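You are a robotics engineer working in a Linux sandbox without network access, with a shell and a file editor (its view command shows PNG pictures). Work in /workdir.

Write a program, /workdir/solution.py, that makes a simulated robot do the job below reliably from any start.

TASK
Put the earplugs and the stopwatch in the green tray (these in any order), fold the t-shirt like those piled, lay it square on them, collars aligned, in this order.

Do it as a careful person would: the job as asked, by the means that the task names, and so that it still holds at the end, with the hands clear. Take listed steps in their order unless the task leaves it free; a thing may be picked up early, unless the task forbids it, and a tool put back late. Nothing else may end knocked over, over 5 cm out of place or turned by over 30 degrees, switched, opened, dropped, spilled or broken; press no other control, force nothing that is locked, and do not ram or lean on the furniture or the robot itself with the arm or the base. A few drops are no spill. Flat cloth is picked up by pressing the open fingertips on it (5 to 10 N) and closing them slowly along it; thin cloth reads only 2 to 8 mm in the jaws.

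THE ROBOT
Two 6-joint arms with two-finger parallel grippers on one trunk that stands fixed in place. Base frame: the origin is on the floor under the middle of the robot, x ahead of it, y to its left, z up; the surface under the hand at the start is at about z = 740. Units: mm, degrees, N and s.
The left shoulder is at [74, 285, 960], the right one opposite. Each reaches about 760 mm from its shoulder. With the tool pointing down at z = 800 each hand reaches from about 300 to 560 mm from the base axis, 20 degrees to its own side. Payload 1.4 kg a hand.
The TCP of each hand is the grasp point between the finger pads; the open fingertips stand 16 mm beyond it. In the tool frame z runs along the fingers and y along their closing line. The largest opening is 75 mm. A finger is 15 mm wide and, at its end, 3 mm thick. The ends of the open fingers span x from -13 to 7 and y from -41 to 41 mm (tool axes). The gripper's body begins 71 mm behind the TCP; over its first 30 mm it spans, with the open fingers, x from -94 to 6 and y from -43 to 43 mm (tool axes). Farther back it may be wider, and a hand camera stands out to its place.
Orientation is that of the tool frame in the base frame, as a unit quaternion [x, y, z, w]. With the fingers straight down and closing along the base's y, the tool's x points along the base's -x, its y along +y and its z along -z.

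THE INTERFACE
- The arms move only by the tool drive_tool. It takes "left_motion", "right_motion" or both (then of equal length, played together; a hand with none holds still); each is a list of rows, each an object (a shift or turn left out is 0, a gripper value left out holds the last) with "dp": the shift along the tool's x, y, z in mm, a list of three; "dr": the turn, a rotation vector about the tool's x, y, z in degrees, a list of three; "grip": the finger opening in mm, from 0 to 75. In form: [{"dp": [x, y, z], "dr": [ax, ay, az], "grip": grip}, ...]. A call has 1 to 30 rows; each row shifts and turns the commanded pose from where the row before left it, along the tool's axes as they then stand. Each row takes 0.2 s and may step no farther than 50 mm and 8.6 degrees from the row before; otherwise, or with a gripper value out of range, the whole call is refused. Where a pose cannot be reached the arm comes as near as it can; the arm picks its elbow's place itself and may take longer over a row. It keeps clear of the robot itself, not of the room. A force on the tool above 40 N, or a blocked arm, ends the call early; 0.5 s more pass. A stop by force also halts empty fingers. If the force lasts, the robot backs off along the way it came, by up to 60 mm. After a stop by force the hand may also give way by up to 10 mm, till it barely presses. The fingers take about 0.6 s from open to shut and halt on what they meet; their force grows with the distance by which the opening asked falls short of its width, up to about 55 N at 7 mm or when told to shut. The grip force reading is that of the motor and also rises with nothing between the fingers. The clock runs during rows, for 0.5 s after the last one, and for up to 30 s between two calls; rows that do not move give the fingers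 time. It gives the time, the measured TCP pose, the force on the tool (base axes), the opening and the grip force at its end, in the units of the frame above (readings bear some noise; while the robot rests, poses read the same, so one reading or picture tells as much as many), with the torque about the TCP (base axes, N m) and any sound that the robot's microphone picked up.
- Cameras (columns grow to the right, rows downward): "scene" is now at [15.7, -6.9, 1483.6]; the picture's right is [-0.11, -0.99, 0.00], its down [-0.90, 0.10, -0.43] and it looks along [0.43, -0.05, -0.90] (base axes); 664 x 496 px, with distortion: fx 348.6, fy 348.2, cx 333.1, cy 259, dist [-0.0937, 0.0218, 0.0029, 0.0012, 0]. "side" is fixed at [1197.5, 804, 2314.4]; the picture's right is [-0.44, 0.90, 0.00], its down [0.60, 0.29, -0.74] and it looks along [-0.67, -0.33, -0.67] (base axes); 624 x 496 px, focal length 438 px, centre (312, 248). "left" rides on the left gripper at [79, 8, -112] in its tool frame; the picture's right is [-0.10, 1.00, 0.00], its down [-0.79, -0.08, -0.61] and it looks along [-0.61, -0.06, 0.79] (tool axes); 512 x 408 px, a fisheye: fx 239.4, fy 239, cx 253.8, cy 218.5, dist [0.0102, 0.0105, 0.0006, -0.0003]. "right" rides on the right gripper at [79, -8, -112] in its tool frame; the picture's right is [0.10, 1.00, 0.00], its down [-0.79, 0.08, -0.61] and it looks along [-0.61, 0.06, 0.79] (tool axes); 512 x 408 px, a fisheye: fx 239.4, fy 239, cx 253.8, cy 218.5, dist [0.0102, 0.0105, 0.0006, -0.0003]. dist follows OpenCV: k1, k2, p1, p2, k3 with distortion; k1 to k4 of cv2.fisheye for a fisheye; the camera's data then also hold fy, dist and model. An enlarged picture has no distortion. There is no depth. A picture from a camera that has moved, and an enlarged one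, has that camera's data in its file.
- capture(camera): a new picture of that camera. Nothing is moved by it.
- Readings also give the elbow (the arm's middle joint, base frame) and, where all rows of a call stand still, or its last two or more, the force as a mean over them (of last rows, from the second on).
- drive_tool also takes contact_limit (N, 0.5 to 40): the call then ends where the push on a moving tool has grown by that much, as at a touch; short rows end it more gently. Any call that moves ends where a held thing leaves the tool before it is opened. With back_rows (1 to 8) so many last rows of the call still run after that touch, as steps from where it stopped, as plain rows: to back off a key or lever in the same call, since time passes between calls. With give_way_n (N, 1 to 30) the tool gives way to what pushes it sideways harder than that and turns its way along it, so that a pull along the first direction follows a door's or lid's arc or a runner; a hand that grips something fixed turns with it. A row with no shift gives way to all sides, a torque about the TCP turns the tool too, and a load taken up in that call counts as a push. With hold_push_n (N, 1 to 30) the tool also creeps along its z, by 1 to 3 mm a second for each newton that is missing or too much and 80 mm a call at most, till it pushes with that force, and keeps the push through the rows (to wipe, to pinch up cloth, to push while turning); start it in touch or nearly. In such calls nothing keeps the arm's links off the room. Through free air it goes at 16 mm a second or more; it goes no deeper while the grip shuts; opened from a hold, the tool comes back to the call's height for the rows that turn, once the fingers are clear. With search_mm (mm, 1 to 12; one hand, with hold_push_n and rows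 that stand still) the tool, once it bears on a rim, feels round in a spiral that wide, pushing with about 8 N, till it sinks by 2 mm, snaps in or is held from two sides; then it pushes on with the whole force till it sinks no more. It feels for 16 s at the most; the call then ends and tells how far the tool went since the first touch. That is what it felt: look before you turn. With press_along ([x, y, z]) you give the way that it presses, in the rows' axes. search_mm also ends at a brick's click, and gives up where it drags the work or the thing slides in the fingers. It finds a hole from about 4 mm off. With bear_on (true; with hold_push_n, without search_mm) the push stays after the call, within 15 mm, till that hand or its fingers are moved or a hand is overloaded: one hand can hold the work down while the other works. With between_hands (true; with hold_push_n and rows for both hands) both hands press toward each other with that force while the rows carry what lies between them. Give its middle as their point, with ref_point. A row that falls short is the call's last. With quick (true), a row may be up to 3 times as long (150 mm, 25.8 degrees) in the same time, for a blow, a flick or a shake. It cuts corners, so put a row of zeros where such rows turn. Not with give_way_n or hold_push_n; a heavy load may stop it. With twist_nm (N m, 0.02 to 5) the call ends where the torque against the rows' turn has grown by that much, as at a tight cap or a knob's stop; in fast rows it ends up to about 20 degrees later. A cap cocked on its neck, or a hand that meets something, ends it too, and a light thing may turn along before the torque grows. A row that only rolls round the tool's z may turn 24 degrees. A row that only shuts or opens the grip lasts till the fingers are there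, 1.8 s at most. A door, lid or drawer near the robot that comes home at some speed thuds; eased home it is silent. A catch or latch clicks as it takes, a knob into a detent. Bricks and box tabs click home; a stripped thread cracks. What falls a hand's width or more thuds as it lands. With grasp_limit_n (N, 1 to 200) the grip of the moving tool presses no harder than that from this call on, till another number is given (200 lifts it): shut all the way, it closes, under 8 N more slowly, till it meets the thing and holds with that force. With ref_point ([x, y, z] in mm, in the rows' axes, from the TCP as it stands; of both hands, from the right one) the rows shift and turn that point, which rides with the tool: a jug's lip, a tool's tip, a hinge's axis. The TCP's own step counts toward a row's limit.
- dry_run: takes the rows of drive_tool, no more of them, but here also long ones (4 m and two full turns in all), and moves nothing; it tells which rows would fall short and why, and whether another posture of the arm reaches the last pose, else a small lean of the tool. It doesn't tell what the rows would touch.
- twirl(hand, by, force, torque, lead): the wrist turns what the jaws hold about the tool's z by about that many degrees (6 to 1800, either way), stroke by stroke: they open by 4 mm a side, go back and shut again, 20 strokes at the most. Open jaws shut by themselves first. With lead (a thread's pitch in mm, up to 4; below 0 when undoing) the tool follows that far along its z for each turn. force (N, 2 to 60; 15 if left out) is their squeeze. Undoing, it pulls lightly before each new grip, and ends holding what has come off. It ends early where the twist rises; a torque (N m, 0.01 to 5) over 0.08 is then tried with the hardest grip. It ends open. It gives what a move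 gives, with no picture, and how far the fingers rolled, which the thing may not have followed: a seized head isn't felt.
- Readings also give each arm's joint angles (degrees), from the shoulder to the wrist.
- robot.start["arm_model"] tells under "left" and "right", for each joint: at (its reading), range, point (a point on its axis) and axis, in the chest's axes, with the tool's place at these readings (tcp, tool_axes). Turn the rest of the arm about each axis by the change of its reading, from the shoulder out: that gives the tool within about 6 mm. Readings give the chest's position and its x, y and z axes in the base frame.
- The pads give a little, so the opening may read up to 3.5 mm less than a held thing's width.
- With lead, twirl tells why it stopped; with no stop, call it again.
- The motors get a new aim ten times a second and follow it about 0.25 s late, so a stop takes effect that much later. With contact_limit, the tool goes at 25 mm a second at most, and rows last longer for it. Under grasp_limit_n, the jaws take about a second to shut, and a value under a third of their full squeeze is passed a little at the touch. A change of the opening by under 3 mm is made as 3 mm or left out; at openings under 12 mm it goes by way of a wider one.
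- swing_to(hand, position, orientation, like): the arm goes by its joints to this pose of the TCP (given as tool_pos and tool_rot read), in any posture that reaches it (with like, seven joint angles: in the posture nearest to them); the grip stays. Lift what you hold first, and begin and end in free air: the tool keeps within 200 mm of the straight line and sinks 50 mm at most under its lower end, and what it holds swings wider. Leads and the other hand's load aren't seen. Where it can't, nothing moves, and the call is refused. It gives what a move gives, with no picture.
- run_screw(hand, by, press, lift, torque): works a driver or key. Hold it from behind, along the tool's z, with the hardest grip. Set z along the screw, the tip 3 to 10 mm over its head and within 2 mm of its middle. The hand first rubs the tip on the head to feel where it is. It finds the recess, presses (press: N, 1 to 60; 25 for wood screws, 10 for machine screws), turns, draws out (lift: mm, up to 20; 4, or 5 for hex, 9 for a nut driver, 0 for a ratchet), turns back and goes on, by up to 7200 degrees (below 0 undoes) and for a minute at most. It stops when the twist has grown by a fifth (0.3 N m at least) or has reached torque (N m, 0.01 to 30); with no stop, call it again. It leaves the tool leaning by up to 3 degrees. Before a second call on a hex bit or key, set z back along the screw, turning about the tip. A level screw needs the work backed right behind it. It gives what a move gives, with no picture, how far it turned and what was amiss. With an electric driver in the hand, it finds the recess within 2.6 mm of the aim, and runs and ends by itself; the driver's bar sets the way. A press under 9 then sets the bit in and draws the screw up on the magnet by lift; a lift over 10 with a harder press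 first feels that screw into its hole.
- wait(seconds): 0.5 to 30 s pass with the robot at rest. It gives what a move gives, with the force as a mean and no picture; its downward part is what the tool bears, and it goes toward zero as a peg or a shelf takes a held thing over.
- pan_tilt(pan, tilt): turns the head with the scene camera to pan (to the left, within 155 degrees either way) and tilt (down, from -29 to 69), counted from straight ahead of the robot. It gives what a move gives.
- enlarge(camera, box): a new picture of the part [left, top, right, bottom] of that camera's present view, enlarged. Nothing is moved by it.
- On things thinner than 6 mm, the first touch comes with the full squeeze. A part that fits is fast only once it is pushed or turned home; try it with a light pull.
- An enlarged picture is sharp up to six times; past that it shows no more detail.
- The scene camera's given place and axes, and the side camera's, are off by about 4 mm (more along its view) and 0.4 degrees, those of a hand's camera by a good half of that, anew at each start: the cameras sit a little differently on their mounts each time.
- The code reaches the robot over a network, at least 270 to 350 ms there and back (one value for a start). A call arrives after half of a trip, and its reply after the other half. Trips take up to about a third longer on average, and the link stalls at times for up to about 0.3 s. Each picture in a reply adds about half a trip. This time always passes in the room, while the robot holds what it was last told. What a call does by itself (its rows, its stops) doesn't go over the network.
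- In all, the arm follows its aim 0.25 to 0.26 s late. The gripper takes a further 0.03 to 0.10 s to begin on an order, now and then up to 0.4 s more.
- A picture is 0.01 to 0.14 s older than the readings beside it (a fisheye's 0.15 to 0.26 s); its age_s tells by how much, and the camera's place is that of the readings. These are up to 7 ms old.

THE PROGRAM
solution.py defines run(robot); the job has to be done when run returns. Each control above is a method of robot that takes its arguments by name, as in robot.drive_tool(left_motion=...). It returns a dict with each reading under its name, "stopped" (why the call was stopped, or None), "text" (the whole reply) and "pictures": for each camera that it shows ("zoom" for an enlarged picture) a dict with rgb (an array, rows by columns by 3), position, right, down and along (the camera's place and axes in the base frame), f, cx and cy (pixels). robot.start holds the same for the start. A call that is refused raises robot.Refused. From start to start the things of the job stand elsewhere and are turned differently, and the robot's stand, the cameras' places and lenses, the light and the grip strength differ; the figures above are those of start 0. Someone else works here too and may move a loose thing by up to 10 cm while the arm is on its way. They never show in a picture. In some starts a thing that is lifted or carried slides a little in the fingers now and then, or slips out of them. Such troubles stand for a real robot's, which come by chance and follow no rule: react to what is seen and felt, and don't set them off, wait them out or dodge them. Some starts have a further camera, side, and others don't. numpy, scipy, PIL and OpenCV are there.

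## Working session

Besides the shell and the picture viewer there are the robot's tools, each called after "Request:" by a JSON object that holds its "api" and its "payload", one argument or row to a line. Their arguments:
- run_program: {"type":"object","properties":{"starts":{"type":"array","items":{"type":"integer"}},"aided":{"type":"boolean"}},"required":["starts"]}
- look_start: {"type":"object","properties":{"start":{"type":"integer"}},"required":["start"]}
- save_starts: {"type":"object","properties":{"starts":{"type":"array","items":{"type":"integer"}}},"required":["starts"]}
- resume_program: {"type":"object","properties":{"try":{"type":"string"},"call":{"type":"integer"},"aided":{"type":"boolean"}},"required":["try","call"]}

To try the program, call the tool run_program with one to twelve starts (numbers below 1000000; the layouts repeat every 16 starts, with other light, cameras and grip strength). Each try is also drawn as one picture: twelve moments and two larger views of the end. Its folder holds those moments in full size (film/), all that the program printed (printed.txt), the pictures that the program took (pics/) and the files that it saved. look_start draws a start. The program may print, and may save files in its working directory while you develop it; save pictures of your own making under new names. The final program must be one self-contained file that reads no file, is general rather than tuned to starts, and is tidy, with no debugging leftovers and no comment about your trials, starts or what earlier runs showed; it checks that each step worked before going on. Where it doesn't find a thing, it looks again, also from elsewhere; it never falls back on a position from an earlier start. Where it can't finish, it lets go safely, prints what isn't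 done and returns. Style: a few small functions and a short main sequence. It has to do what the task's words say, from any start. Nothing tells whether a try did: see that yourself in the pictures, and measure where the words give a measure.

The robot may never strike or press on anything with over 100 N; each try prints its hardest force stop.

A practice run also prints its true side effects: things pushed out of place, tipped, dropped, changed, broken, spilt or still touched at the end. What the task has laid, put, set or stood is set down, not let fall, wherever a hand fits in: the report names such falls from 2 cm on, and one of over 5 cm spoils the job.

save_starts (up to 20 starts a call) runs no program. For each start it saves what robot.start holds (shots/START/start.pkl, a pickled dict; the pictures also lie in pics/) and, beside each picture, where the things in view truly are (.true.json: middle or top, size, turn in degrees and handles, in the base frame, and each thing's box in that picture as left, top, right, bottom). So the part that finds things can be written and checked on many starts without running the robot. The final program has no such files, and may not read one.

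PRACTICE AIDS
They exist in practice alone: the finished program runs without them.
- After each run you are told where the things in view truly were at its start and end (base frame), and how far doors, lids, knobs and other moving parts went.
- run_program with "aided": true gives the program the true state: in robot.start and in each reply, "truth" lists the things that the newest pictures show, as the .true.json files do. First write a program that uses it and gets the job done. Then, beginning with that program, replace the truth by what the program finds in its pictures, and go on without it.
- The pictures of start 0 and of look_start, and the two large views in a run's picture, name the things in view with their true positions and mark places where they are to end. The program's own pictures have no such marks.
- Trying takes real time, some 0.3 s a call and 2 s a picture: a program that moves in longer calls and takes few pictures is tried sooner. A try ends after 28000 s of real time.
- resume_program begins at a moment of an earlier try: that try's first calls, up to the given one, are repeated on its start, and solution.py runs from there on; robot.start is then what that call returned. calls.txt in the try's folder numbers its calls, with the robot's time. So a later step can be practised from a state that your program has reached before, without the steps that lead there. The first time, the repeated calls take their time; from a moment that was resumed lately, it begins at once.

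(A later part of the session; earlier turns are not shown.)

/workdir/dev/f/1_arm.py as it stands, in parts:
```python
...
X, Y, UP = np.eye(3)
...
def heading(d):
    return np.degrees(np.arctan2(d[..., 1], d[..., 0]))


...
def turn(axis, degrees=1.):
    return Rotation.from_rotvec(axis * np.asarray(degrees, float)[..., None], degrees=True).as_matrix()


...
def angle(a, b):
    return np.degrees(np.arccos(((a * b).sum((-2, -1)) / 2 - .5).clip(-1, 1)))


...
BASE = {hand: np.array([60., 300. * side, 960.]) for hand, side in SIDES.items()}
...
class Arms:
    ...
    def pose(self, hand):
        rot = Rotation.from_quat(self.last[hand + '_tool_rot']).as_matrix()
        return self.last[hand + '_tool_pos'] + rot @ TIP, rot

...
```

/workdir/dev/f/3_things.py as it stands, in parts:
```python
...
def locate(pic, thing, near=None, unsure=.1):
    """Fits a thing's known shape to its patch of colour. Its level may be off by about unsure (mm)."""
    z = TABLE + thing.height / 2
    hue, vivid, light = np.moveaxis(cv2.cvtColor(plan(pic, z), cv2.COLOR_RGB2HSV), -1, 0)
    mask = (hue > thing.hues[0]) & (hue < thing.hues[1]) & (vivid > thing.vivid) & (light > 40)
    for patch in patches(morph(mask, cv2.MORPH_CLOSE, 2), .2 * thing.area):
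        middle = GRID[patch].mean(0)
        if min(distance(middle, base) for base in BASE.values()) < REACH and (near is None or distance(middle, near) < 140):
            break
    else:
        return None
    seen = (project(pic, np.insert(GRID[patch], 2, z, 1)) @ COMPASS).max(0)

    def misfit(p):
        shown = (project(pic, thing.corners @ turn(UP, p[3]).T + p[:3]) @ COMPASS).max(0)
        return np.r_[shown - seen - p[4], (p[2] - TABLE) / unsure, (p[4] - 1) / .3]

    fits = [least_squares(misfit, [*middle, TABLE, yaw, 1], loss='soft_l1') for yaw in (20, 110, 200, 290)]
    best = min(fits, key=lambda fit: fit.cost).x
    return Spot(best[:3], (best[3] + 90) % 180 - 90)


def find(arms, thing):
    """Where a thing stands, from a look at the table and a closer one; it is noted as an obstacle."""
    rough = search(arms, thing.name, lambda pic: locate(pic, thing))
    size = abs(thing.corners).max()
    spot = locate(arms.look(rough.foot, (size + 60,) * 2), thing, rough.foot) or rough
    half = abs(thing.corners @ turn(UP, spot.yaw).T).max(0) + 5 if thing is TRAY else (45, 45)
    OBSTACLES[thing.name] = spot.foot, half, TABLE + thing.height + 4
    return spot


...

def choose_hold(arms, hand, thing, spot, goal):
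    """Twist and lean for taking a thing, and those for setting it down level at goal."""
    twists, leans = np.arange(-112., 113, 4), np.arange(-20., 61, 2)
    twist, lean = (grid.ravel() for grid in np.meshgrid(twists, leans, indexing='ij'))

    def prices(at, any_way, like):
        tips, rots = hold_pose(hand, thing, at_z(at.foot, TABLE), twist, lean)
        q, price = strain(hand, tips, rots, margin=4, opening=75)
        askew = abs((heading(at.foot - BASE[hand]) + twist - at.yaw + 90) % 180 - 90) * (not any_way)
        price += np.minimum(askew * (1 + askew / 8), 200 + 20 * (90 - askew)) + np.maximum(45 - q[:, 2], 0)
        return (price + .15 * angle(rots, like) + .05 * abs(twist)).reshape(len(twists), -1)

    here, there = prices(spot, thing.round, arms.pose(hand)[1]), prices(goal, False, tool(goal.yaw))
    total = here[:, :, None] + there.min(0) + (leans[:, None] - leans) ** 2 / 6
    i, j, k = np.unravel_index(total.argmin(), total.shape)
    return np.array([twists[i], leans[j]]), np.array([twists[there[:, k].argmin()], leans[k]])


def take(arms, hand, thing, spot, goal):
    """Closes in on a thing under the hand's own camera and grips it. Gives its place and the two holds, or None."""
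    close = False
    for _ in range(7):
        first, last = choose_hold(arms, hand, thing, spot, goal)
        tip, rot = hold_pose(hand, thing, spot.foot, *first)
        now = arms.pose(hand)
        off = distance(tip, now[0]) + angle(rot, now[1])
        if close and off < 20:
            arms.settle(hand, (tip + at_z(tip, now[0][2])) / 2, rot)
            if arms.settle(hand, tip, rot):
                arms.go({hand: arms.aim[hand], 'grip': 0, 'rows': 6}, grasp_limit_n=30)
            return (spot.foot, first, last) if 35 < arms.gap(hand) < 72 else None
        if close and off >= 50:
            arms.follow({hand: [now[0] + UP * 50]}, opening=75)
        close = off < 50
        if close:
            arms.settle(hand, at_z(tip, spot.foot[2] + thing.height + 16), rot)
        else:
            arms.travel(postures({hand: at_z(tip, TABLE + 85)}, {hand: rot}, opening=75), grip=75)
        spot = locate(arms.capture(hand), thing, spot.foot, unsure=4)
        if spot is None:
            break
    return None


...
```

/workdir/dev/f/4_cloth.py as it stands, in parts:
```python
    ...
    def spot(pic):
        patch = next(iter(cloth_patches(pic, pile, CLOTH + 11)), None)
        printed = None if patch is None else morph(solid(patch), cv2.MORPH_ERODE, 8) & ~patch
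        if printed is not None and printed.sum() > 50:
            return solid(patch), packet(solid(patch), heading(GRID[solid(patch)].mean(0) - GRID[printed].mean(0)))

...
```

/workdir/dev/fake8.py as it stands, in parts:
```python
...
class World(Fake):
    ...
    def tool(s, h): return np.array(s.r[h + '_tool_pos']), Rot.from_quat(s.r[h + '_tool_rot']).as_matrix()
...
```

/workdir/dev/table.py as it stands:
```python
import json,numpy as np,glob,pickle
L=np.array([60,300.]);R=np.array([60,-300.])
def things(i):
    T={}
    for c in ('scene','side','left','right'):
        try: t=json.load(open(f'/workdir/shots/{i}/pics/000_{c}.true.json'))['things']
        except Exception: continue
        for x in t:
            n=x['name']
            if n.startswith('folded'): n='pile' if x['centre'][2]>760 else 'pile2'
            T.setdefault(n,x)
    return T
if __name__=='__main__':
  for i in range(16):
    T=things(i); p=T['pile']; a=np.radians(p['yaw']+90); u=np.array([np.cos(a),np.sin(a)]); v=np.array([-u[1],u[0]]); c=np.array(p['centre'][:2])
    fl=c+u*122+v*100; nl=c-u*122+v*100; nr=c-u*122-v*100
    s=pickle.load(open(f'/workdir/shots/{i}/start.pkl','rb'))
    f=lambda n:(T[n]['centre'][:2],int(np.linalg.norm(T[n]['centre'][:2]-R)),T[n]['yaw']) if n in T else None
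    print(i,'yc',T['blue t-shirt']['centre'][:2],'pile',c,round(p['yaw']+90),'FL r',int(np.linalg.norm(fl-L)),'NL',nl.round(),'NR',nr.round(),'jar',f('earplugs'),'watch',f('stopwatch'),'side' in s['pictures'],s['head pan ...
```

```bash
cd /workdir/dev; cat f/4_cloth.py
```

```text
# ---------------------------------------------------------------- handling cloth

HALF_WIDTH = 101  # from the shirt's middle line to each lengthwise fold


def stances(held, outs, yaws, opening):
    """Orientations with level fingertips and well bent elbows that face about yaws, or else close along outs."""
    twist, lean = (grid.ravel() for grid in np.meshgrid(np.arange(-180., 180, 4), np.arange(-60., 61, 2)))
    askew = abs(twist if yaws else (twist + 90) % 180 - 90)
    rots, beside = {}, None
    for hand in 2 * list(held):
        options = tool((yaws[hand] if yaws else heading(outs[hand]) - 90) + twist, lean)
        q, price = strain(hand, held[hand] + outs[hand] * opening / 4, options, sink=28, beside=beside)
        best = np.argmin(price + np.hypot(3 * askew, lean) + .05 * abs(q[:, 5]) + 1.5 * np.maximum(55 - q[:, 2], 0))
        rots[hand], beside = options[best], q[best] if len(held) == 2 else None
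    return rots


def pinch(arms, outline, held, outs, opening, yaws=None, sweep=0, stack=0, least=1):
    """Pinches an edge: one fingertip presses on held, the other comes in from the side outs. Gives the hands' errors.

    The inner fingertip stands higher by stack and stays in place if sweep is 1; a full grip reads at least least.
    """
    hands, rots = list(held), stances(held, outs, yaws, opening)
    spots = {h: held[h] + outs[h] * opening / 2 for h in hands}
    arms.travel(postures({h: spots[h] + UP * 90 for h in hands}, rots), grip=opening)
    errors = {h: hand_error(arms, h, outline, CLOTH + 11) * .7 if stack else hand_error(arms, h, outline) for h in hands}
    touch = {h: spots[h] - errors[h][:3] + UP * (1 + 9 * abs(rots[h][2, 0]) + stack / 3) for h in hands}
    for h in hands:
        beside = solve(other(h), touch[other(h)], rots[other(h)]) if len(hands) == 2 else None
        rots[h] = nearest(h, touch[h], turn(-.7 * errors[h][3:]) @ rots[h], opening=opening, sink=28, margin=3, beside=beside)

    def at(h, z, gap=opening):
        tilt = turn(left_of(outs[h]), np.degrees(np.arcsin(stack / max(gap, 22))))
        return solve(h, touch[h] + UP * z - outs[h] * sweep * (opening - gap) / 2, tilt @ rots[h])

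    def pressed(force, gap=opening, roll=0):
        return {h: landed[h] + at(h, 0, gap) + bearing(h, at(h, 0, gap), force) + [0, 0, 0, 0, 0, roll] for h in hands}

    for tries_left in (2, 1, 0):
        arms.go({**{h: at(h, 28 + stack) for h in hands}, 'step': 30, 'grip': opening})
        arms.go({**{h: arms.steered(h, at(h, 16 + stack)) for h in hands}, 'rows': 2})
        landed = {h: arms.steered(h, at(h, -3)) - at(h, 0) for h in hands}
        if not arms.go(*[{**pressed(force), 'rows': 2} for force in (0, 3, 8)], {'rows': 1}) and tries_left:
            continue
        gaps = [*np.linspace(opening, 13, int(opening / 7) + 1)[1:], 0, 0, 0]
        if not arms.go(*[{**pressed(8, max(gap - 4, 6), .3 * (-1) ** i), 'grip': gap} for i, gap in enumerate(gaps)]):
            arms.go({**pressed(3, 6), 'grip': 0, 'rows': 4})
        weak = [h for h in hands if arms.gap(h) < least]
        if not weak or not tries_left:
            break
        arms.go(*[{**{h: arms.steered(h, at(h, 4, gap)) for h in hands}, 'grip': gap, 'rows': 2} for gap in (16, opening / 2, opening)])
        for h in weak:
            touch[h] = touch[h] - outs[h] * 6
    if not holds(arms, hands):
        raise Unfinished('cannot pinch the cloth')
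    return {h: errors[h][:3] for h in hands}


def holds(arms, hands):
    return all(arms.gap(hand) > .6 for hand in hands)


def release(arms, aways, opening=35, rise=10):
    """Opens the fingers on the laid cloth, draws each hand off along its way and lifts it."""
    tips = {h: arms.pose(h)[0] for h in aways}
    off = arms.path({h: [tips[h] + UP * rise + away, tips[h] + 1.3 * away + UP * 90] for h, away in aways.items()}, opening=opening)
    arms.go({**{h: arms.aim[h] + [0, 0, 0, 0, 0, .5] for h in aways}, 'grip': 16, 'rows': 2}, {**off[0], 'grip': opening, 'step': 18}, off[1])


def arc(start, end, height, count=8):
    t = np.radians(np.linspace(0, 180, count + 1)[1:])[:, None]
    return start + (end - start) * (1 - np.cos(t)) / 2 + UP * height * np.sin(t)


def abreast(way, across, errors):
    """The ways of two hands that go on either side of a middle way."""
    return {h: np.array(way) + side * np.array(across) - errors[h] for h, side in SIDES.items()}


def lay_back(arms, ways):
    """After a lost grip: goes back down the ways and lets go."""
    arms.follow({h: way[::-1] for h, way in ways.items()}, step=25)
    release(arms, {h: side * Y * 12 for h, side in SIDES.items()})
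    arms.park(SIDES)


# ---------------------------------------------------------------- folding

def draw_near(arms, outline, flat):
    """Draws the shirt by its hem toward the robot, so that the hands reach the collar."""
    v = left_of(flat.u)
    outs = {h: side * v for h, side in SIDES.items()}
    held = {h: rim(outline, flat.u, outs[h], flat.hem @ flat.u + 52) - outs[h] * 22 for h in SIDES}
    errors = pinch(arms, outline, held, outs, 40, dict.fromkeys(SIDES, heading(flat.u)))
    middle, across = (held['left'] + held['right']) / 2, (held['left'] - held['right']) / 2 + 20 * v
    arms.follow(abreast([middle + UP * 12, middle + UP * 14 - flat.u * (flat.hem[0] - PLATE_FRONT - 21)], across, errors), step=20)
    release(arms, {h: outs[h] * 10 for h in SIDES})
    arms.park(SIDES)


def fold_sleeve(arms, hand, outline, flat):
    """Turns one side of the shirt over onto its back, by the cuff."""
    side = SIDES[hand]
    w = side * left_of(flat.u)
    out, cuff = unit(heading(w) + 28 * side), extreme(GRID[outline], .26 * flat.u + w)
    held = cuff + side * left_of(out) * 24 - out * 24
    error = pinch(arms, with_hem(outline, flat), {hand: held}, {hand: out}, 40)[hand]
    flap = (held - cuff) @ w + flat.span - HALF_WIDTH
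    way = arc(held + out * 20, held - w * (2 * flap - 5) + flat.u * 11 + UP * 18, .52 * flap - 9)
    arms.follow({hand: way - error}, end={hand: turn(UP, -45 * side) @ arms.pose(hand)[1]})
    release(arms, {hand: 0 * w}, rise=25)
    arms.park([hand])


def fold_corner(arms, hand, outline, flat, corner, line):
    """Turns in a corner of the hem that hasn't come along with the sleeve."""
    u = flat.u
    w = SIDES[hand] * left_of(u)
    held = rim(outline, u, w, max(corner @ u + 14, np.array([PLATE_FRONT + 64, corner[1], 0]) @ u)) - w * 22
    error = pinch(arms, with_hem(outline, flat), {hand: held}, {hand: w}, 40)[hand]
    end = at_z(u * max(flat.hem @ u + 30, np.array([PLATE_FRONT + 62, flat.hem[1], 0]) @ u) + w * (line - 63), CLOTH + 18)
    arms.follow({hand: arc(held + w * 20, end, 45, 6) - error})
    release(arms, {hand: 0 * w}, rise=25)
    arms.park([hand])


def fold_side(arms, hand, outline, flat, pile):
    """Folds one side in, till its edge is straight. Gives the new outline."""
    u = flat.u
    w = SIDES[hand] * left_of(u)
    for _ in range(4):
        points = GRID[outline]
        line = np.median([rim(outline, u, w, flat.hem @ u + along) @ w for along in range(280, 460, 20)])
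        corner = extreme(points[points @ u[:2] < flat.hem @ u + 170], w)
        if line - flat.hem @ w > HALF_WIDTH + 55:
            fold_sleeve(arms, hand, outline, flat)
        elif corner @ w - line > 22:
            fold_corner(arms, hand, outline, flat, corner, line)
        else:
            break
        outline = find_shirt(arms, pile)
    return outline


def fold_collar(arms, outline, pile):
    """Lifts the strip by its shoulders and turns it over, so that the collar lands on the hem."""
    top, u, _ = long_axis(outline, X, .1, .88)
    v, yaw, down = left_of(u), heading(u), 33
    outs = {h: unit(yaw + side * 55) for h, side in SIDES.items()}
    held = {h: rim(outline, u, side * v, top @ u - down) - side * v * 24 for h, side in SIDES.items()}
    errors = pinch(arms, outline, held, outs, 46, {h: yaw - side * 35 for h, side in SIDES.items()}, sweep=.8)
    middle, across = (held['left'] + held['right']) / 2, v * ((held['left'] - held['right']) @ v / 2 + 4)
    flap, high = SHIRT_LENGTH / 2 - down + 7, 88

    def inward(twist, lean, toward):
        return {h: leaning(yaw - side * twist, lean, yaw - side * toward) for h, side in SIDES.items()}

    def lying():
        seen = np.any(cloth_patches(arms.look(*SHIRT_PLACE), pile, CLOTH + 2), 0)
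        return seen, -end_line(seen, middle, -u)

    def over(places):
        hinge = at_z(u * (max(hem, PLATE_FRONT + 51) + down - 15 + flap) + v * (middle @ v + shift))
        return abreast([hinge + u * x + UP * z for x, z in places], across, {h: .6 * errors[h] for h in SIDES})

    up = abreast([middle + u * x + UP * z for x, z in ((5, 20), (25, 70), (45, 125))], across, errors)
    arms.follow(up, end=inward(65, 55, 60), step=30)
    if not holds(arms, SIDES):
        return lay_back(arms, up)
    seen, hem = lying()
    shift = np.clip(np.mean([rim(seen, u, side * v, hem + 40) @ v for side in (1, -1)]) - middle @ v, -28, 28)
    slope = np.arcsin(high / flap)
    arms.follow(over([(130, 85), (80, 75), (30, 72), (-20, 75)]), end=inward(105, 62, 90), step=30)
    arms.follow(over([(-70, 85), (-115, high + 2), (-155, high + 8), (-flap * np.cos(slope), high + 8)]), end=inward(112, 46, 100), step=30)
    slid = np.clip(hem - lying()[1], 0, 50)
    hem -= slid
    slopes = slope * np.array([1.1 if slid > 8 else .9, .66, .33, 0])
    arms.follow(over([(-flap * np.cos(t), max(24, 8 + flap * np.sin(t))) for t in slopes]), end=inward(112, 46, 100), step=25)
    release(arms, {h: side * v * 12 - u * 18 for h, side in SIDES.items()}, 36, 5)
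    arms.park(SIDES)


def fold_shirt(arms, pile):
    """Folds the face-down shirt: both sides onto its back, then in half."""
    outline = find_shirt(arms, pile)
    flat = flat_frame(outline)
    if flat.hem[0] > PLATE_FRONT + 41:
        draw_near(arms, outline, flat)
        outline = find_shirt(arms, pile)
        flat = flat_frame(outline)
    for hand in SIDES:
        outline = fold_side(arms, hand, outline, flat, pile)
    if long_axis(outline, X, .1, .88)[2] > pile.width + 70:
        raise Unfinished('the sides do not stay folded')
    for _ in range(3):
        fold_collar(arms, outline, pile)
        outline = find_shirt(arms, pile)
        if np.ptp(GRID[outline] @ flat.u[:2]) < .75 * SHIRT_LENGTH:
            return
    raise Unfinished('the shirt does not stay folded in half')


# ---------------------------------------------------------------- laying it on the pile

def folded(arms, pile):
    """The folded shirt's outline and box. Its print lies toward the fold, away from the collar."""
    def spot(pic):
        patch = next(iter(cloth_patches(pic, pile, CLOTH + 11)), None)
        printed = None if patch is None else morph(solid(patch), cv2.MORPH_ERODE, 8) & ~patch
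        if printed is not None and printed.sum() > 50:
            return solid(patch), packet(solid(patch), heading(GRID[solid(patch)].mean(0) - GRID[printed].mean(0)))

    return search(arms, 'front of the folded t-shirt', spot, SHIRT_PLACE)


def swing_round(arms, outline, shirt):
    """Tows the folded shirt by its fold through a half circle, so that its collar points away from the robot."""
    u, lead, radius, last = -shirt.u, 150, 45, 205
    v = left_of(u)
    held = rim(outline, v, u, shirt.middle @ v) - u * 36
    error = pinch(arms, outline, {'left': held}, {'left': u}, 50, {'left': heading(u) - 100}, sweep=.7, stack=4)['left']
    axle = held - u * lead
    lane = np.clip(OBSTACLES[TRAY.name][0][1] - 375, axle[1], max(axle[1], 70))
    entry = at_z([PLATE_FRONT + 124 + lead, lane])
    poses = [(axle + (entry - axle) * share, heading(u)) for share in (0, .5, 1)]
    poses += [(entry + v * radius + unit(t - 90) * radius, t) for t in np.linspace(heading(u), last, 10)[1:]]
    poses += [(poses[-1][0] + unit(float(last)) * 30 + Y * 10, last)]
    way = [p + unit(float(t)) * lead + UP * 8 - error for p, t in poses]
    likes = [leaning(min(t - 95, heading(tip - BASE['left']) + 106), np.clip((distance(tip, BASE['left']) - 420) / 5, 0, 35),
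                     heading(tip - BASE['left'])) for tip, (_, t) in zip(way, poses)]
    arms.follow({'left': way}, likes={'left': likes}, step=25)
    release(arms, {'left': -X * 5}, 40, 20)
    arms.park(['left'])


def carry(arms, outline, shirt, pile):
    """Takes both halves at the sides near the collar, lets the shirt hang, and lays it on the pile fold first."""
    u, v, to, last = shirt.u, left_of(shirt.u), pile.u, left_of(pile.u)
    outs = {h: side * v for h, side in SIDES.items()}
    rims = {h: rim(outline, u, outs[h], shirt.middle @ u + shirt.length / 2 - 64) for h in SIDES}
    bite = np.clip(((rims['left'] - rims['right']) @ v - 114) / 2, 44, 62)
    held = {h: rims[h] - outs[h] * bite for h in SIDES}
    errors = pinch(arms, outline, held, outs, bite + 12, dict.fromkeys(SIDES, heading(u)), sweep=1, stack=5, least=5.6)
    middle, half = (held['left'] + held['right']) / 2, (held['left'] - held['right']) @ v / 2 + 6
    hang = (middle - shirt.middle) @ u + shirt.length / 2
    end = pile.middle + to * (hang - shirt.length / 2 + 8) + last * ((middle - shirt.middle) @ v) / 2

    def within_reach(way, across, trust):
        ways = abreast(way, across, {h: trust * errors[h] for h in SIDES})
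        back = np.maximum(np.linalg.norm(ways['left'] - BASE['left'], axis=1) - REACH, 0)[:, None] * [-1 / 3, 1, 0]
        return {'left': ways['left'] + back + UP * 12, 'right': ways['right'] + back}

    def outward(pitch, left, right):
        return {h: turn(UP, heading(to)) @ turn(X, roll) @ tool(0, pitch) for h, roll in (('left', -left), ('right', right))}

    lift = [middle - u * hang * x + UP * (hang * z + 20) for x, z in ((0, 0), (.12, .3), (.3, .58), (.5, .85), (.6, 1.2))]
    arms.follow(abreast(lift, v * half, errors), step=40)
    if not holds(arms, SIDES):
        return lay_back(arms, abreast(lift, v * half, errors))
    above = end - to * (hang - 5) + UP * (hang + 25)
    above += to * max(0, PLATE_FRONT + 28 + half * abs(last[0]) - above[0])
    shares = np.array([.15, .3, .45, .6, .8, .97, 1])
    over = [lift[-1] + (above - lift[-1]) * [share ** 3, share, share] + UP * 30 * (share < 1) for share in shares]
    across = half * unit(heading(v) + (heading(to) - heading(u)) * np.minimum(1, 1.5 * shares))
    arms.go(*arms.path(within_reach(over, across, .7), end=outward(10, 35, 12), step=30), {'rows': 3})
    lay = [end - to * hang * x + UP * (hang * z + 20) for x, z in ((.88, .88), (.74, .76), (.55, .6), (.36, .41), (.17, .2), (0, 0))]
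    arms.follow(within_reach(lay, half * last, .5), end=outward(25, 45, 25), step=30)
    release(arms, {'left': last * 30}, 34, 4 + 14 * abs(arms.pose('left')[1][2, 1]))
    release(arms, {'right': -last * 30}, 40, 4)
    arms.park(SIDES)


def lay_on_pile(arms, pile):
    """Turns the folded shirt the way the piled ones lie, lays it on them and checks how it has landed."""
    for _ in range(4):
        outline, shirt = folded(arms, pile)
        if abs(heading(shirt.u)) > 125:
            swing_round(arms, outline, shirt)
            continue
        pile = find_pile(arms)
        carry(arms, outline, shirt, pile)
        if not any(patch.sum() * CELL ** 2 > 20000 for patch in cloth_patches(arms.look(*SHIRT_PLACE), pile, CLOTH + 2)):
            break
    else:
        raise Unfinished('the shirt is still on the table')
    pic = arms.look(pile.middle, (200, 200))
    seen = patches(solid(blue(plan(pic, PILE_TOP + 14))) & solid(blue(plan(pic, CLOTH + 12))), 20000)
    top = seen and packet(seen[0], heading(pile.u))
    if not top or distance(top.middle, pile.middle) > 25 or top.length > pile.length + 25 or top.width > pile.width + 40:
        raise Unfinished('the shirt does not lie square on the pile')


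STEPS = (('put the earplugs and the stopwatch in the tray', stow_things),
         ('fold the t-shirt', fold_shirt),
         ('lay it square on the pile', lay_on_pile))


def run(robot):
    arms, to_do = Arms(robot), list(STEPS)
    try:
        arms.clear_view()
        pile = find_pile(arms)
        while to_do:
            to_do[0][1](arms, pile)
            to_do.pop(0)
    except (Unfinished, robot.Refused) as trouble:
        print(f'Stopped: {trouble}. Not done: {"; ".join(name for name, _ in to_do)}.')
        arms.let_go()
```

```bash
cd /workdir/dev; cat f/9_debug.py; cat fake8.py
```

```text
# ======== practice only
import json, sys, traceback
LOG = []
def tell(m):
    z = m[:, 2]
    return 'y%.0f l%.0f t%.0f' % (np.degrees(np.arctan2(-m[0, 1], m[1, 1])), np.degrees(np.arccos(-z[2].clip(-1, 1))), heading(z))
def ints(v): return ','.join(str(int(round(x))) for x in np.ravel(v))
def wrap(owner, name, after=None, before=None):
    get, put = (owner.get, owner.__setitem__) if isinstance(owner, dict) else (lambda n: getattr(owner, n), lambda n, f: setattr(owner, n, f))
    old = get(name)
    def new(*a, **k):
        if before: before(*a, **k)
        r = old(*a, **k)
        if after: after(r, *a, **k)
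        return r
    put(name, new)
def callers():
    return '<'.join([f.name for f in traceback.extract_stack()[::-1] if f.name not in ('new', 'callers', 'went', 'go', 'follow', '<genexpr>', '<lambda>')][:2])
def went(ok, a, *stations, **k):
    if not ok: print('STOP', callers(), str(a.last['stopped'])[:90], 'reach' * ('out of reach' in a.last['text']), end=' | ')
    if a.last.get('sound') or a.last.get('sounds') or 'thud' in a.last['text']: print('SOUND', callers(), end=' ')
    for h in SIDES:
        if any(h in s for s in stations):
            LOG.append(dict(tag=callers(), h=h, t=a.last['time_s'], aim=a.aim[h].tolist(), q=a.joints(h).tolist(), F=a.last[h + '_force'], gap=a.gap(h), grip=a.last[h + '_grasp_force']))
    json.dump(LOG, open('log.json', 'w'))
wrap(Arms, 'go', went)
G = globals()
def located(r, pic, thing, near=None, unsure=.1):
    if unsure > 1: print('see', r and ints(r.foot - near) + ('' if thing.round else '/%.0f' % r.yaw), end=' ')
def took(r, a, hand, thing, spot, goal):
    print('|', hand[0], thing.name[:4], ints(spot.foot[:2]), '%.0f' % spot.yaw, r and ints(r[1]) + '>' + ints(r[2]), 'gap', a.gap(hand), end=' ')
    if r: print('off', ints(a.pose(hand)[0] - hold_pose(hand, thing, r[0], *r[1])[0]), end=' ')
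def put(r, a, hand, thing, foot, hold):
    print('put', ints(foot), 'off', ints(a.pose(hand)[0] - hold_pose(hand, thing, foot, *hold)[0]), a.gap(hand), 'F', ints(a.last[hand + '_force'][2]))
wrap(G, 'locate', located); wrap(G, 'take', took); wrap(G, 'set_down', put)
wrap(G, 'bring', lambda r, a, hand, *x: r or print('LOST', a.gap(hand)))
wrap(G, 'hand_error', lambda r, *x: r.any() or print('NOREG', end=' '))
wrap(G, 'pinch', lambda r, a, *x, **k: print(callers().split('<')[0][5:], *[a.gap(h) for h in r], end=' '))
wrap(G, 'release', before=lambda a, aways, *x, **k: [print('end', h[0], a.gap(h), end=' ') for h in aways if a.gap(h) < 2])
wrap(G, 'fold_collar', before=lambda a, outline, pile: print('strip', ints(long_axis(outline, X, .1, .88)[2]), end=' '))
wrap(G, 'packet', lambda r, *x: print('\npacket', ints([*r.middle[:2], heading(r.u), r.length, r.width]), end=' '))
wrap(G, 'find_pile', lambda r, *x: print('pile', ints([*r.middle[:2], heading(r.u), r.width]), end=' '))
_run = run
def run(robot):
    try:
        _run(robot)
    except Exception:
        print('Error', traceback.format_exc()[-500:])
"""fake run with rendered pictures"""
import sys, importlib.util, numpy as np, cv2, glob, time, os
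sys.path.insert(0, '/workdir/dev')
from fake import Fake, Rot
from table import things
from cam import load
sp = importlib.util.spec_from_file_location('sol', '/workdir/solution.py'); m = importlib.util.module_from_spec(sp); sp.loader.exec_module(m)
SCENE = load('/workdir/runs/019_start0/pics/005_scene.png')
half = [(0, 182), (300, 178), (297, 228), (386, 275), (465, 150), (500, 55)]; cut = [(0, 103), (487, 103), (500, 55)]
mir = lambda h: [(a, -b) for a, b in h[::-1]]
BLUE = (55, 110, 165)
def box(l, w): return [(l, w), (l, -w), (-l, -w), (-l, w)]
class World(Fake):
    def __init__(s, i):
        super().__init__(i); T = things(i); c = np.array(T['blue t-shirt']['own_corners'])
        s.shirt = dict(o=(c[0] + c[1]) / 2, t=2., pts=half + [(484, 0)] + mir(half), n=0, printed=None)
        s.pile = (np.array([*T['pile']['centre'][:2], 740.]), T['pile']['yaw'] + 90.)
        s.tray = np.array([*T['odds tray']['top'][:2], 740.])
        s.obj = {'jar': [np.array([*T['earplugs']['centre'][:2], 740.]), np.eye(3)], 'sw': [np.array([*T['stopwatch']['centre'][:2], 740.]), m.turn(m.UP, T['stopwatch']['yaw'] + 90.)]}
        s.held = {}; s.worst = 99
    def tool(s, h): return np.array(s.r[h + '_tool_pos']), Rot.from_quat(s.r[h + '_tool_rot']).as_matrix()
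    def drive_tool(s, **k):
        for h in m.SIDES:
            if k.get(h + '_motion'): n = len(k[h + '_motion'])
        for i in range(n):
            t = s.r['time_s']; super().drive_tool(**{key: [v[i]] for key, v in k.items() if key.endswith('_motion')}); s.r['time_s'] = t + .2
            for h in m.SIDES:
                p, R = s.tool(h)
                if h in s.held and s.r[h + '_finger_gap'] > 55:
                    o = s.obj[s.held.pop(h)[0]]; print('[drop %.0f tilt %.0f]' % (o[0][2] - 740, np.degrees(np.arccos(min(1, o[1][2, 2])))), end=' '); o[0][2] = 740; o[1] = m.turn(m.UP, m.heading(o[1][:, 0]))
                if h not in s.held and s.r[h + '_finger_gap'] < 40:
                    for name, (f, Q) in s.obj.items():
                        if m.distance(p, f) < 28 and p[2] < 800: s.held[h] = name, R.T @ (f - p), R.T @ Q
                if h in s.held:
                    name, f, Q = s.held[h]; s.obj[name] = [p + R @ f, R @ Q]; s.r[h + '_finger_gap'] = 48
                q, room = m.inverse(h, p + R @ m.TIP, R)
                if room[0] < -1 and (p + R @ m.TIP)[2] > 742: print('[LIMIT', h, q[0].round(), ']', end=' ')
            s.worst = min(s.worst, m.apart(**{h: m.solve(h, s.tool(h)[0] + s.tool(h)[1] @ m.TIP, s.tool(h)[1]) for h in m.SIDES})[0])
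        s.r['time_s'] += .85
        return s.r
    def render(s, pic, size):
        im = np.full((size[1], size[0], 3), (215, 210, 190), np.uint8)
        def poly(P, col, hull=False):
            P = np.array(P, float); P = np.concatenate([np.linspace(a, b, 12) for a, b in zip(P, np.roll(P, -1, 0))])
            uv = (m.project(pic, P).clip(-3000, 3000) * 16).astype(np.int32)
            cv2.fillPoly(im, [cv2.convexHull(uv) if hull else uv], col, shift=4)
        flat = lambda o, t, pts, z: [m.at_z(o + m.unit(float(t)) * a + m.unit(t + 90.) * b, z) for a, b in pts]
        poly(flat(*s.pile, box(115, 100), 768), BLUE); poly(flat(s.pile[0] - 45 * m.unit(s.pile[1]), s.pile[1], box(25, 40), 775), (240,) * 3)
        S = s.shirt; poly(flat(S['o'], S['t'], S['pts'], S['o'][2]), BLUE)
        if S['printed']: poly(flat(S['o'] + S['printed'] * m.unit(float(S['t'])), S['t'], box(25, 40), S['o'][2]), (240,) * 3)
        poly(m.TRAY.corners + s.tray, (60, 140, 60), True)
        f, Q = s.obj['sw']; poly(m.STOPWATCH.corners @ Q.T + f, (230, 190, 30), True)
        f, Q = s.obj['jar']; ring = lambda z: [f + Q @ (m.unit(float(t)) * 23.5 + m.UP * z) for t in range(0, 360, 15)]
        poly(ring(0) + ring(34), (190, 80, 30), True); poly(ring(34) + ring(44), (240,) * 3, True)
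        return dict(pic, rgb=im)
    def capture(s, camera):
        if camera == 'scene': return dict(s.r, pictures={camera: s.render(SCENE, (664, 496))})
        p, R = s.tool(camera); k = m.SIDES[camera]; ax = Rot.from_matrix(np.array([[-.1 * k, 1, 0], [-.79, -.08 * k, -.61], [-.61, -.06 * k, .79]]).T).as_matrix()
        pic = dict(s.start['pictures'][camera], position=p + R @ [79, 8 * k, -112], right=R @ ax[:, 0], down=R @ ax[:, 1], along=R @ ax[:, 2])
        return dict(s.r, pictures={camera: s.render(pic, (512, 408))})
    def enlarge(s, camera, box):
        assert box[2] > box[0] and box[3] > box[1], box
        k = 664 / max(box[2] - box[0], (box[3] - box[1]) * 4 / 3) / 1.1
        pic = {key: SCENE[key] for key in ('position', 'right', 'down', 'along')}
        pic.update(f=SCENE['f'] * k, cx=332 - k * ((box[0] + box[2]) / 2 - SCENE['cx']), cy=249 - k * ((box[1] + box[3]) / 2 - SCENE['cy']))
        return dict(s.r, pictures={'zoom': s.render(pic, (664, 498))})
def after(name, fn):
    old = getattr(m, name)
    def new(*a, **k):
        r = old(*a, **k); fn(*a, **k); return r
    setattr(m, name, new)
def sleeve(*a): S = W.shirt; S['n'] += 1; S['pts'] = cut + [(484, 0)] + mir(half if S['n'] == 1 else cut)
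after('fold_sleeve', sleeve)
after('draw_near', lambda *a: W.shirt.update(o=np.array([185, W.shirt['o'][1], 742])))
after('fold_collar', lambda *a: W.shirt.update(o=np.array([415, W.shirt['o'][1] - 22, 752]), t=180, pts=box(116, 105), printed=-45))
after('swing_round', lambda *a: W.shirt.update(o=np.array([335, W.shirt['o'][1] + 40, 752]), t=-12))
after('carry', lambda *a: W.shirt.update(o=m.at_z(W.pile[0], 797), t=W.pile[1]))
oldel = m.end_line
m.end_line = lambda o, mid, e: oldel(o, mid, e) - 110
if __name__ == '__main__':
    os.chdir('/tmp')
    for i in map(int, sys.argv[1:]):
        print('\n==', i); W = World(i); m.OBSTACLES.clear(); t = time.time()
        m.run(W); print('\nT', round(W.r['time_s']), 'cpu', round(time.time() - t), 'apart', round(W.worst), {k: (v[0] - W.tray).round() for k, v in W.obj.items()})
```

```bash
cd /workdir/dev; python - <<'E'
import re
p='f/3_things.py'; s=open(p).read()
s=s.replace("half = abs(thing.corners @ turn(UP, spot.yaw).T).max(0) + 5 if","half = abs(thing.corners @ turn(UP, spot.yaw).T).max(0)[:2] + 5 if")
s=s.replace("def choose_hold(arms, hand, thing, spot, goal):","def choose_hold(hand, thing, spot, goal, like):")
s=s.replace("return (price + .15 * angle(rots, like) + .05 * abs(twist)).reshape(len(twists), -1)","return (price + .15 * angle(rots, like) + .05 * abs(twist)).reshape(len(twists), -1)")
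s=s.replace("prices(spot, thing.round, arms.pose(hand)[1]), prices","prices(spot, thing.round, like), prices")
s=s.replace("""    close = False
    for _ in range(7):
        first, last = choose_hold(arms, hand, thing, spot, goal)
""","""    close, rot = False, tool(heading(spot.foot - BASE[hand]), 10)
    for _ in range(7):
        first, last = choose_hold(hand, thing, spot, goal, rot)
""")
open(p,'w').write(s)
E
cat > mk.sh <<'E'
cd /workdir/dev; cat f/1_arm.py f/2_see.py f/3_things.py f/4_cloth.py f/9_debug.py > ../solution.py
E
sh mk.sh; time python fake8.py 0 5 13 11
```

```text
== 0
pile 307,-453,1,199 see 0,1,3/-78 see 0,0,-1/-77 | r stop 500,-392 -78 -64,8>0,8 gap 48 off 15,0,13 put 252,147,740 off 1,-11,-24 48 F -1
[drop -38 tilt 5] see 1,1,3/64 see 0,0,-2/64 | l stop 267,126 64 -76,6>-4,6 gap 48 off 7,-4,-3 put 543,320,740 off -9,-6,-24 48 F 0
[drop -22 tilt 3] see 10,-6,-17 see -3,2,10 | r earp 573,-529 -43 0,28>0,28 gap 48 off 5,-2,-5 put 252,147,740 off -3,-16,-25 48 F -1
[drop -12 tilt 4] see -1,7,-7 see 8,-8,-24 | l earp 242,119 32 0,-4>-4,-4 gap 48 off -4,7,-8 put 467,322,741 off 0,-6,-18 48 F 0
[drop 22 tilt 1] sleeve 4 sleeve 4 strip 205 collar 4 4 
packet 414,-101,-180,231,210 _round 4 
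packet 335,-61,-11,232,211 pile 307,-453,1,199  4 4 
packet 305,-459,2,228,199 
T 286 cpu 27 apart 42 {'jar': array([-36.,  -6.,   0.]), 'sw': array([ 29., -14.,   0.])}

== 5
pile 364,-378,-5,199 see 12,-3,-21 see -3,1,9 | r earp 574,-358 -36 0,24>0,24 gap 48 off 5,-5,-5 put 302,195,740 off -2,-15,-29 48 F 0
[drop -11 tilt 4] see 10,-1,-27 see 0,0,-2 | l earp 286,168 32 0,2>-8,2 gap 48 off 7,-2,-4 put 516,373,742 off -7,-3,-23 48 F -1
[drop 13 tilt 3] see -2,0,3/-17 see 1,0,-1/-18 | r stop 571,-466 -17 0,24>0,24 gap 48 off 9,-3,16 put 302,195,740 off -3,-15,-29 48 F 0
[drop -45 tilt 5] see -1,-1,-4/-26 see 0,1,3/22 see -1,-1,4/65 see 1,-1,-2/64 | l stop 295,171 64 92,20>-8,20 gap 48 off 7,-4,-3 put 592,370,742 off -13,-4,-27 48 F -1
[drop -25 tilt 4] near 4 4 sleeve 4 sleeve 4 strip 205 collar 4 4 
packet 414,-51,179,233,211 _round 4 
packet 335,-11,-12,232,210 pile 364,-378,-5,199  4 4 
packet 363,-383,-6,227,200 
T 308 cpu 29 apart 45 {'jar': array([-58.,  -2.,   0.]), 'sw': array([26.,  4.,  0.])}

== 13
pile 331,-453,-1,199 see 0,3,3/86 see 0,0,-1/87 | r stop 550,-468 86 -76,36>0,36 gap 48 off 11,2,15 put 252,147,740 off -2,-19,-26 48 F -1
[drop -42 tilt 4] see 1,1,4/66 see 0,0,-2/65 | l stop 262,127 65 -76,6>-4,6 gap 48 off 5,-5,-3 put 543,320,740 off -9,-6,-24 48 F 0
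[drop -23 tilt 2] see 9,-3,-5 see -5,0,4 | r earp 768,-369 -31 0,56>4,56 gap 48 off 3,-6,11 put 252,147,740 off -3,-20,-29 48 F -1
[drop -39 tilt 6] see 1,7,-14 see 8,-9,-17 | l earp 237,119 31 0,-4>-4,-4 gap 48 off -3,8,-7 put 467,322,741 off 0,-1,-18 48 F 0
[drop 21 tilt 2] sleeve 4 sleeve 4 strip 205 collar 4 4 
packet 414,-101,-180,231,210 _round 4 
packet 335,-61,-11,232,211 pile 331,-453,-1,199  4 4 
packet 329,-459,-2,227,198 
T 288 cpu 27 apart 42 {'jar': array([-37.,  -3.,   0.]), 'sw': array([ 28., -13.,   0.])}

== 11
pile 351,-315,-6,199 see 7,3,-8 see -2,-3,6 | r earp 551,-329 -32 64,46>0,46 gap 48 off -2,7,-5 put 303,296,740 off -4,-18,-38 48 F -1
[drop -29 tilt 4] see 10,2,-28 see 1,0,6 | l earp 297,264 45 0,8>-20,8 gap 48 off 8,1,-3 put 516,470,740 off -8,-5,-24 48 F -1
[drop 2 tilt 3] see -1,2,2/-73 see -1,1,-1/-73 | r stop 561,-462 -72 -56,46>0,46 gap 48 off 2,4,9 put 303,296,740 off -1,-20,-38 48 F -1
[drop -48 tilt 4] see 1,2,-7/-22 see -1,-1,7/21 see 1,0,0/-73 see -1,0,0/-6 see -2,0,3/67 see 2,1,-7/-35 see -1,1,6/67 | l stop 306,278 66 None gap 75.0 see 1,2,-7/-22 see -1,-1,7/21 see 1,0,0/-73 see -1,0,0/-6 see -2,0,3/67 see 2,1,-7/-35 see -1,1,6/67 | l stop 306,278 66 None gap 75.0 see 1,2,-7/-22 see -1,-1,7/21 see 1,0,0/-73 see -1,0,0/-6 see -2,0,3/67 see 2,1,-7/-35 see -1,1,6/67 | l stop 306,278 66 None gap 75.0 see 1,2,-7/-22 see -1,-1,7/21 see 1,0,0/-73 see -1,0,0/-6 see -2,0,3/67 see 2,1,-7/-35 see -1,1,6/67 | l stop 306,278 66 None gap 75.0 see 1,2,-7/-22 see -1,-1,7/21 see 1,0,0/-73 see -1,0,0/-6 see -2,0,3/67 see 2,1,-7/-35 see -1,1,6/67 | l stop 306,278 66 None gap 75.0 Stopped: cannot get the stopwatch into the tray. Not done: put the earplugs and the stopwatch in the tray; fold the t-shirt; lay it square on the pile.

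T 249 cpu 31 apart 99 {'jar': array([-61.,  -7.,   0.]), 'sw': array([-249., -192.,    0.])}
real	1m55.808s
user	1m51.770s
sys	0m5.693s
```

```bash
cd /workdir/dev; sed -i 's/for yaw in (20, 110, 200, 290)\]/for yaw in range(0, 360, 45)]/' f/3_things.py; sh mk.sh; python fake8.py 11; echo "STEPS = STEPS[:1]" >> ../solution.py
```

```text
== 11
pile 351,-315,-6,199 see 7,3,-8 see -2,-3,6 | r earp 551,-329 -32 64,46>0,46 gap 48 off 6,2,-5 put 303,296,740 off -4,-18,-38 48 F -1
[drop -29 tilt 4] see 9,3,-25 see 5,-2,0 | l earp 287,268 42 0,8>-20,8 gap 48 off -7,3,-7 put 516,470,740 off -8,-5,-24 48 F -1
[drop 8 tilt 1] see -1,2,2/-73 see -1,1,-1/-73 | r stop 561,-462 -72 -56,46>0,46 gap 48 off 2,4,9 put 303,296,740 off -1,-20,-38 48 F -1
[drop -48 tilt 4] see -1,-2,3/66 see 0,0,-1/67 | l stop 306,278 66 72,24>-16,24 gap 48 off 7,-4,-2 put 592,469,741 off -7,-5,-24 48 F -1
[drop -23 tilt 2] near 4 4 sleeve 4 sleeve 4 strip 205 collar 4 4 
packet 414,49,-180,231,210 _round 4 
packet 335,89,-13,232,211 pile 351,-315,-6,199  4 4 
packet 350,-320,-7,227,203 
T 306 cpu 32 apart 44 {'jar': array([-48.,  -6.,   0.]), 'sw': array([31.,  3.,  0.])}
```

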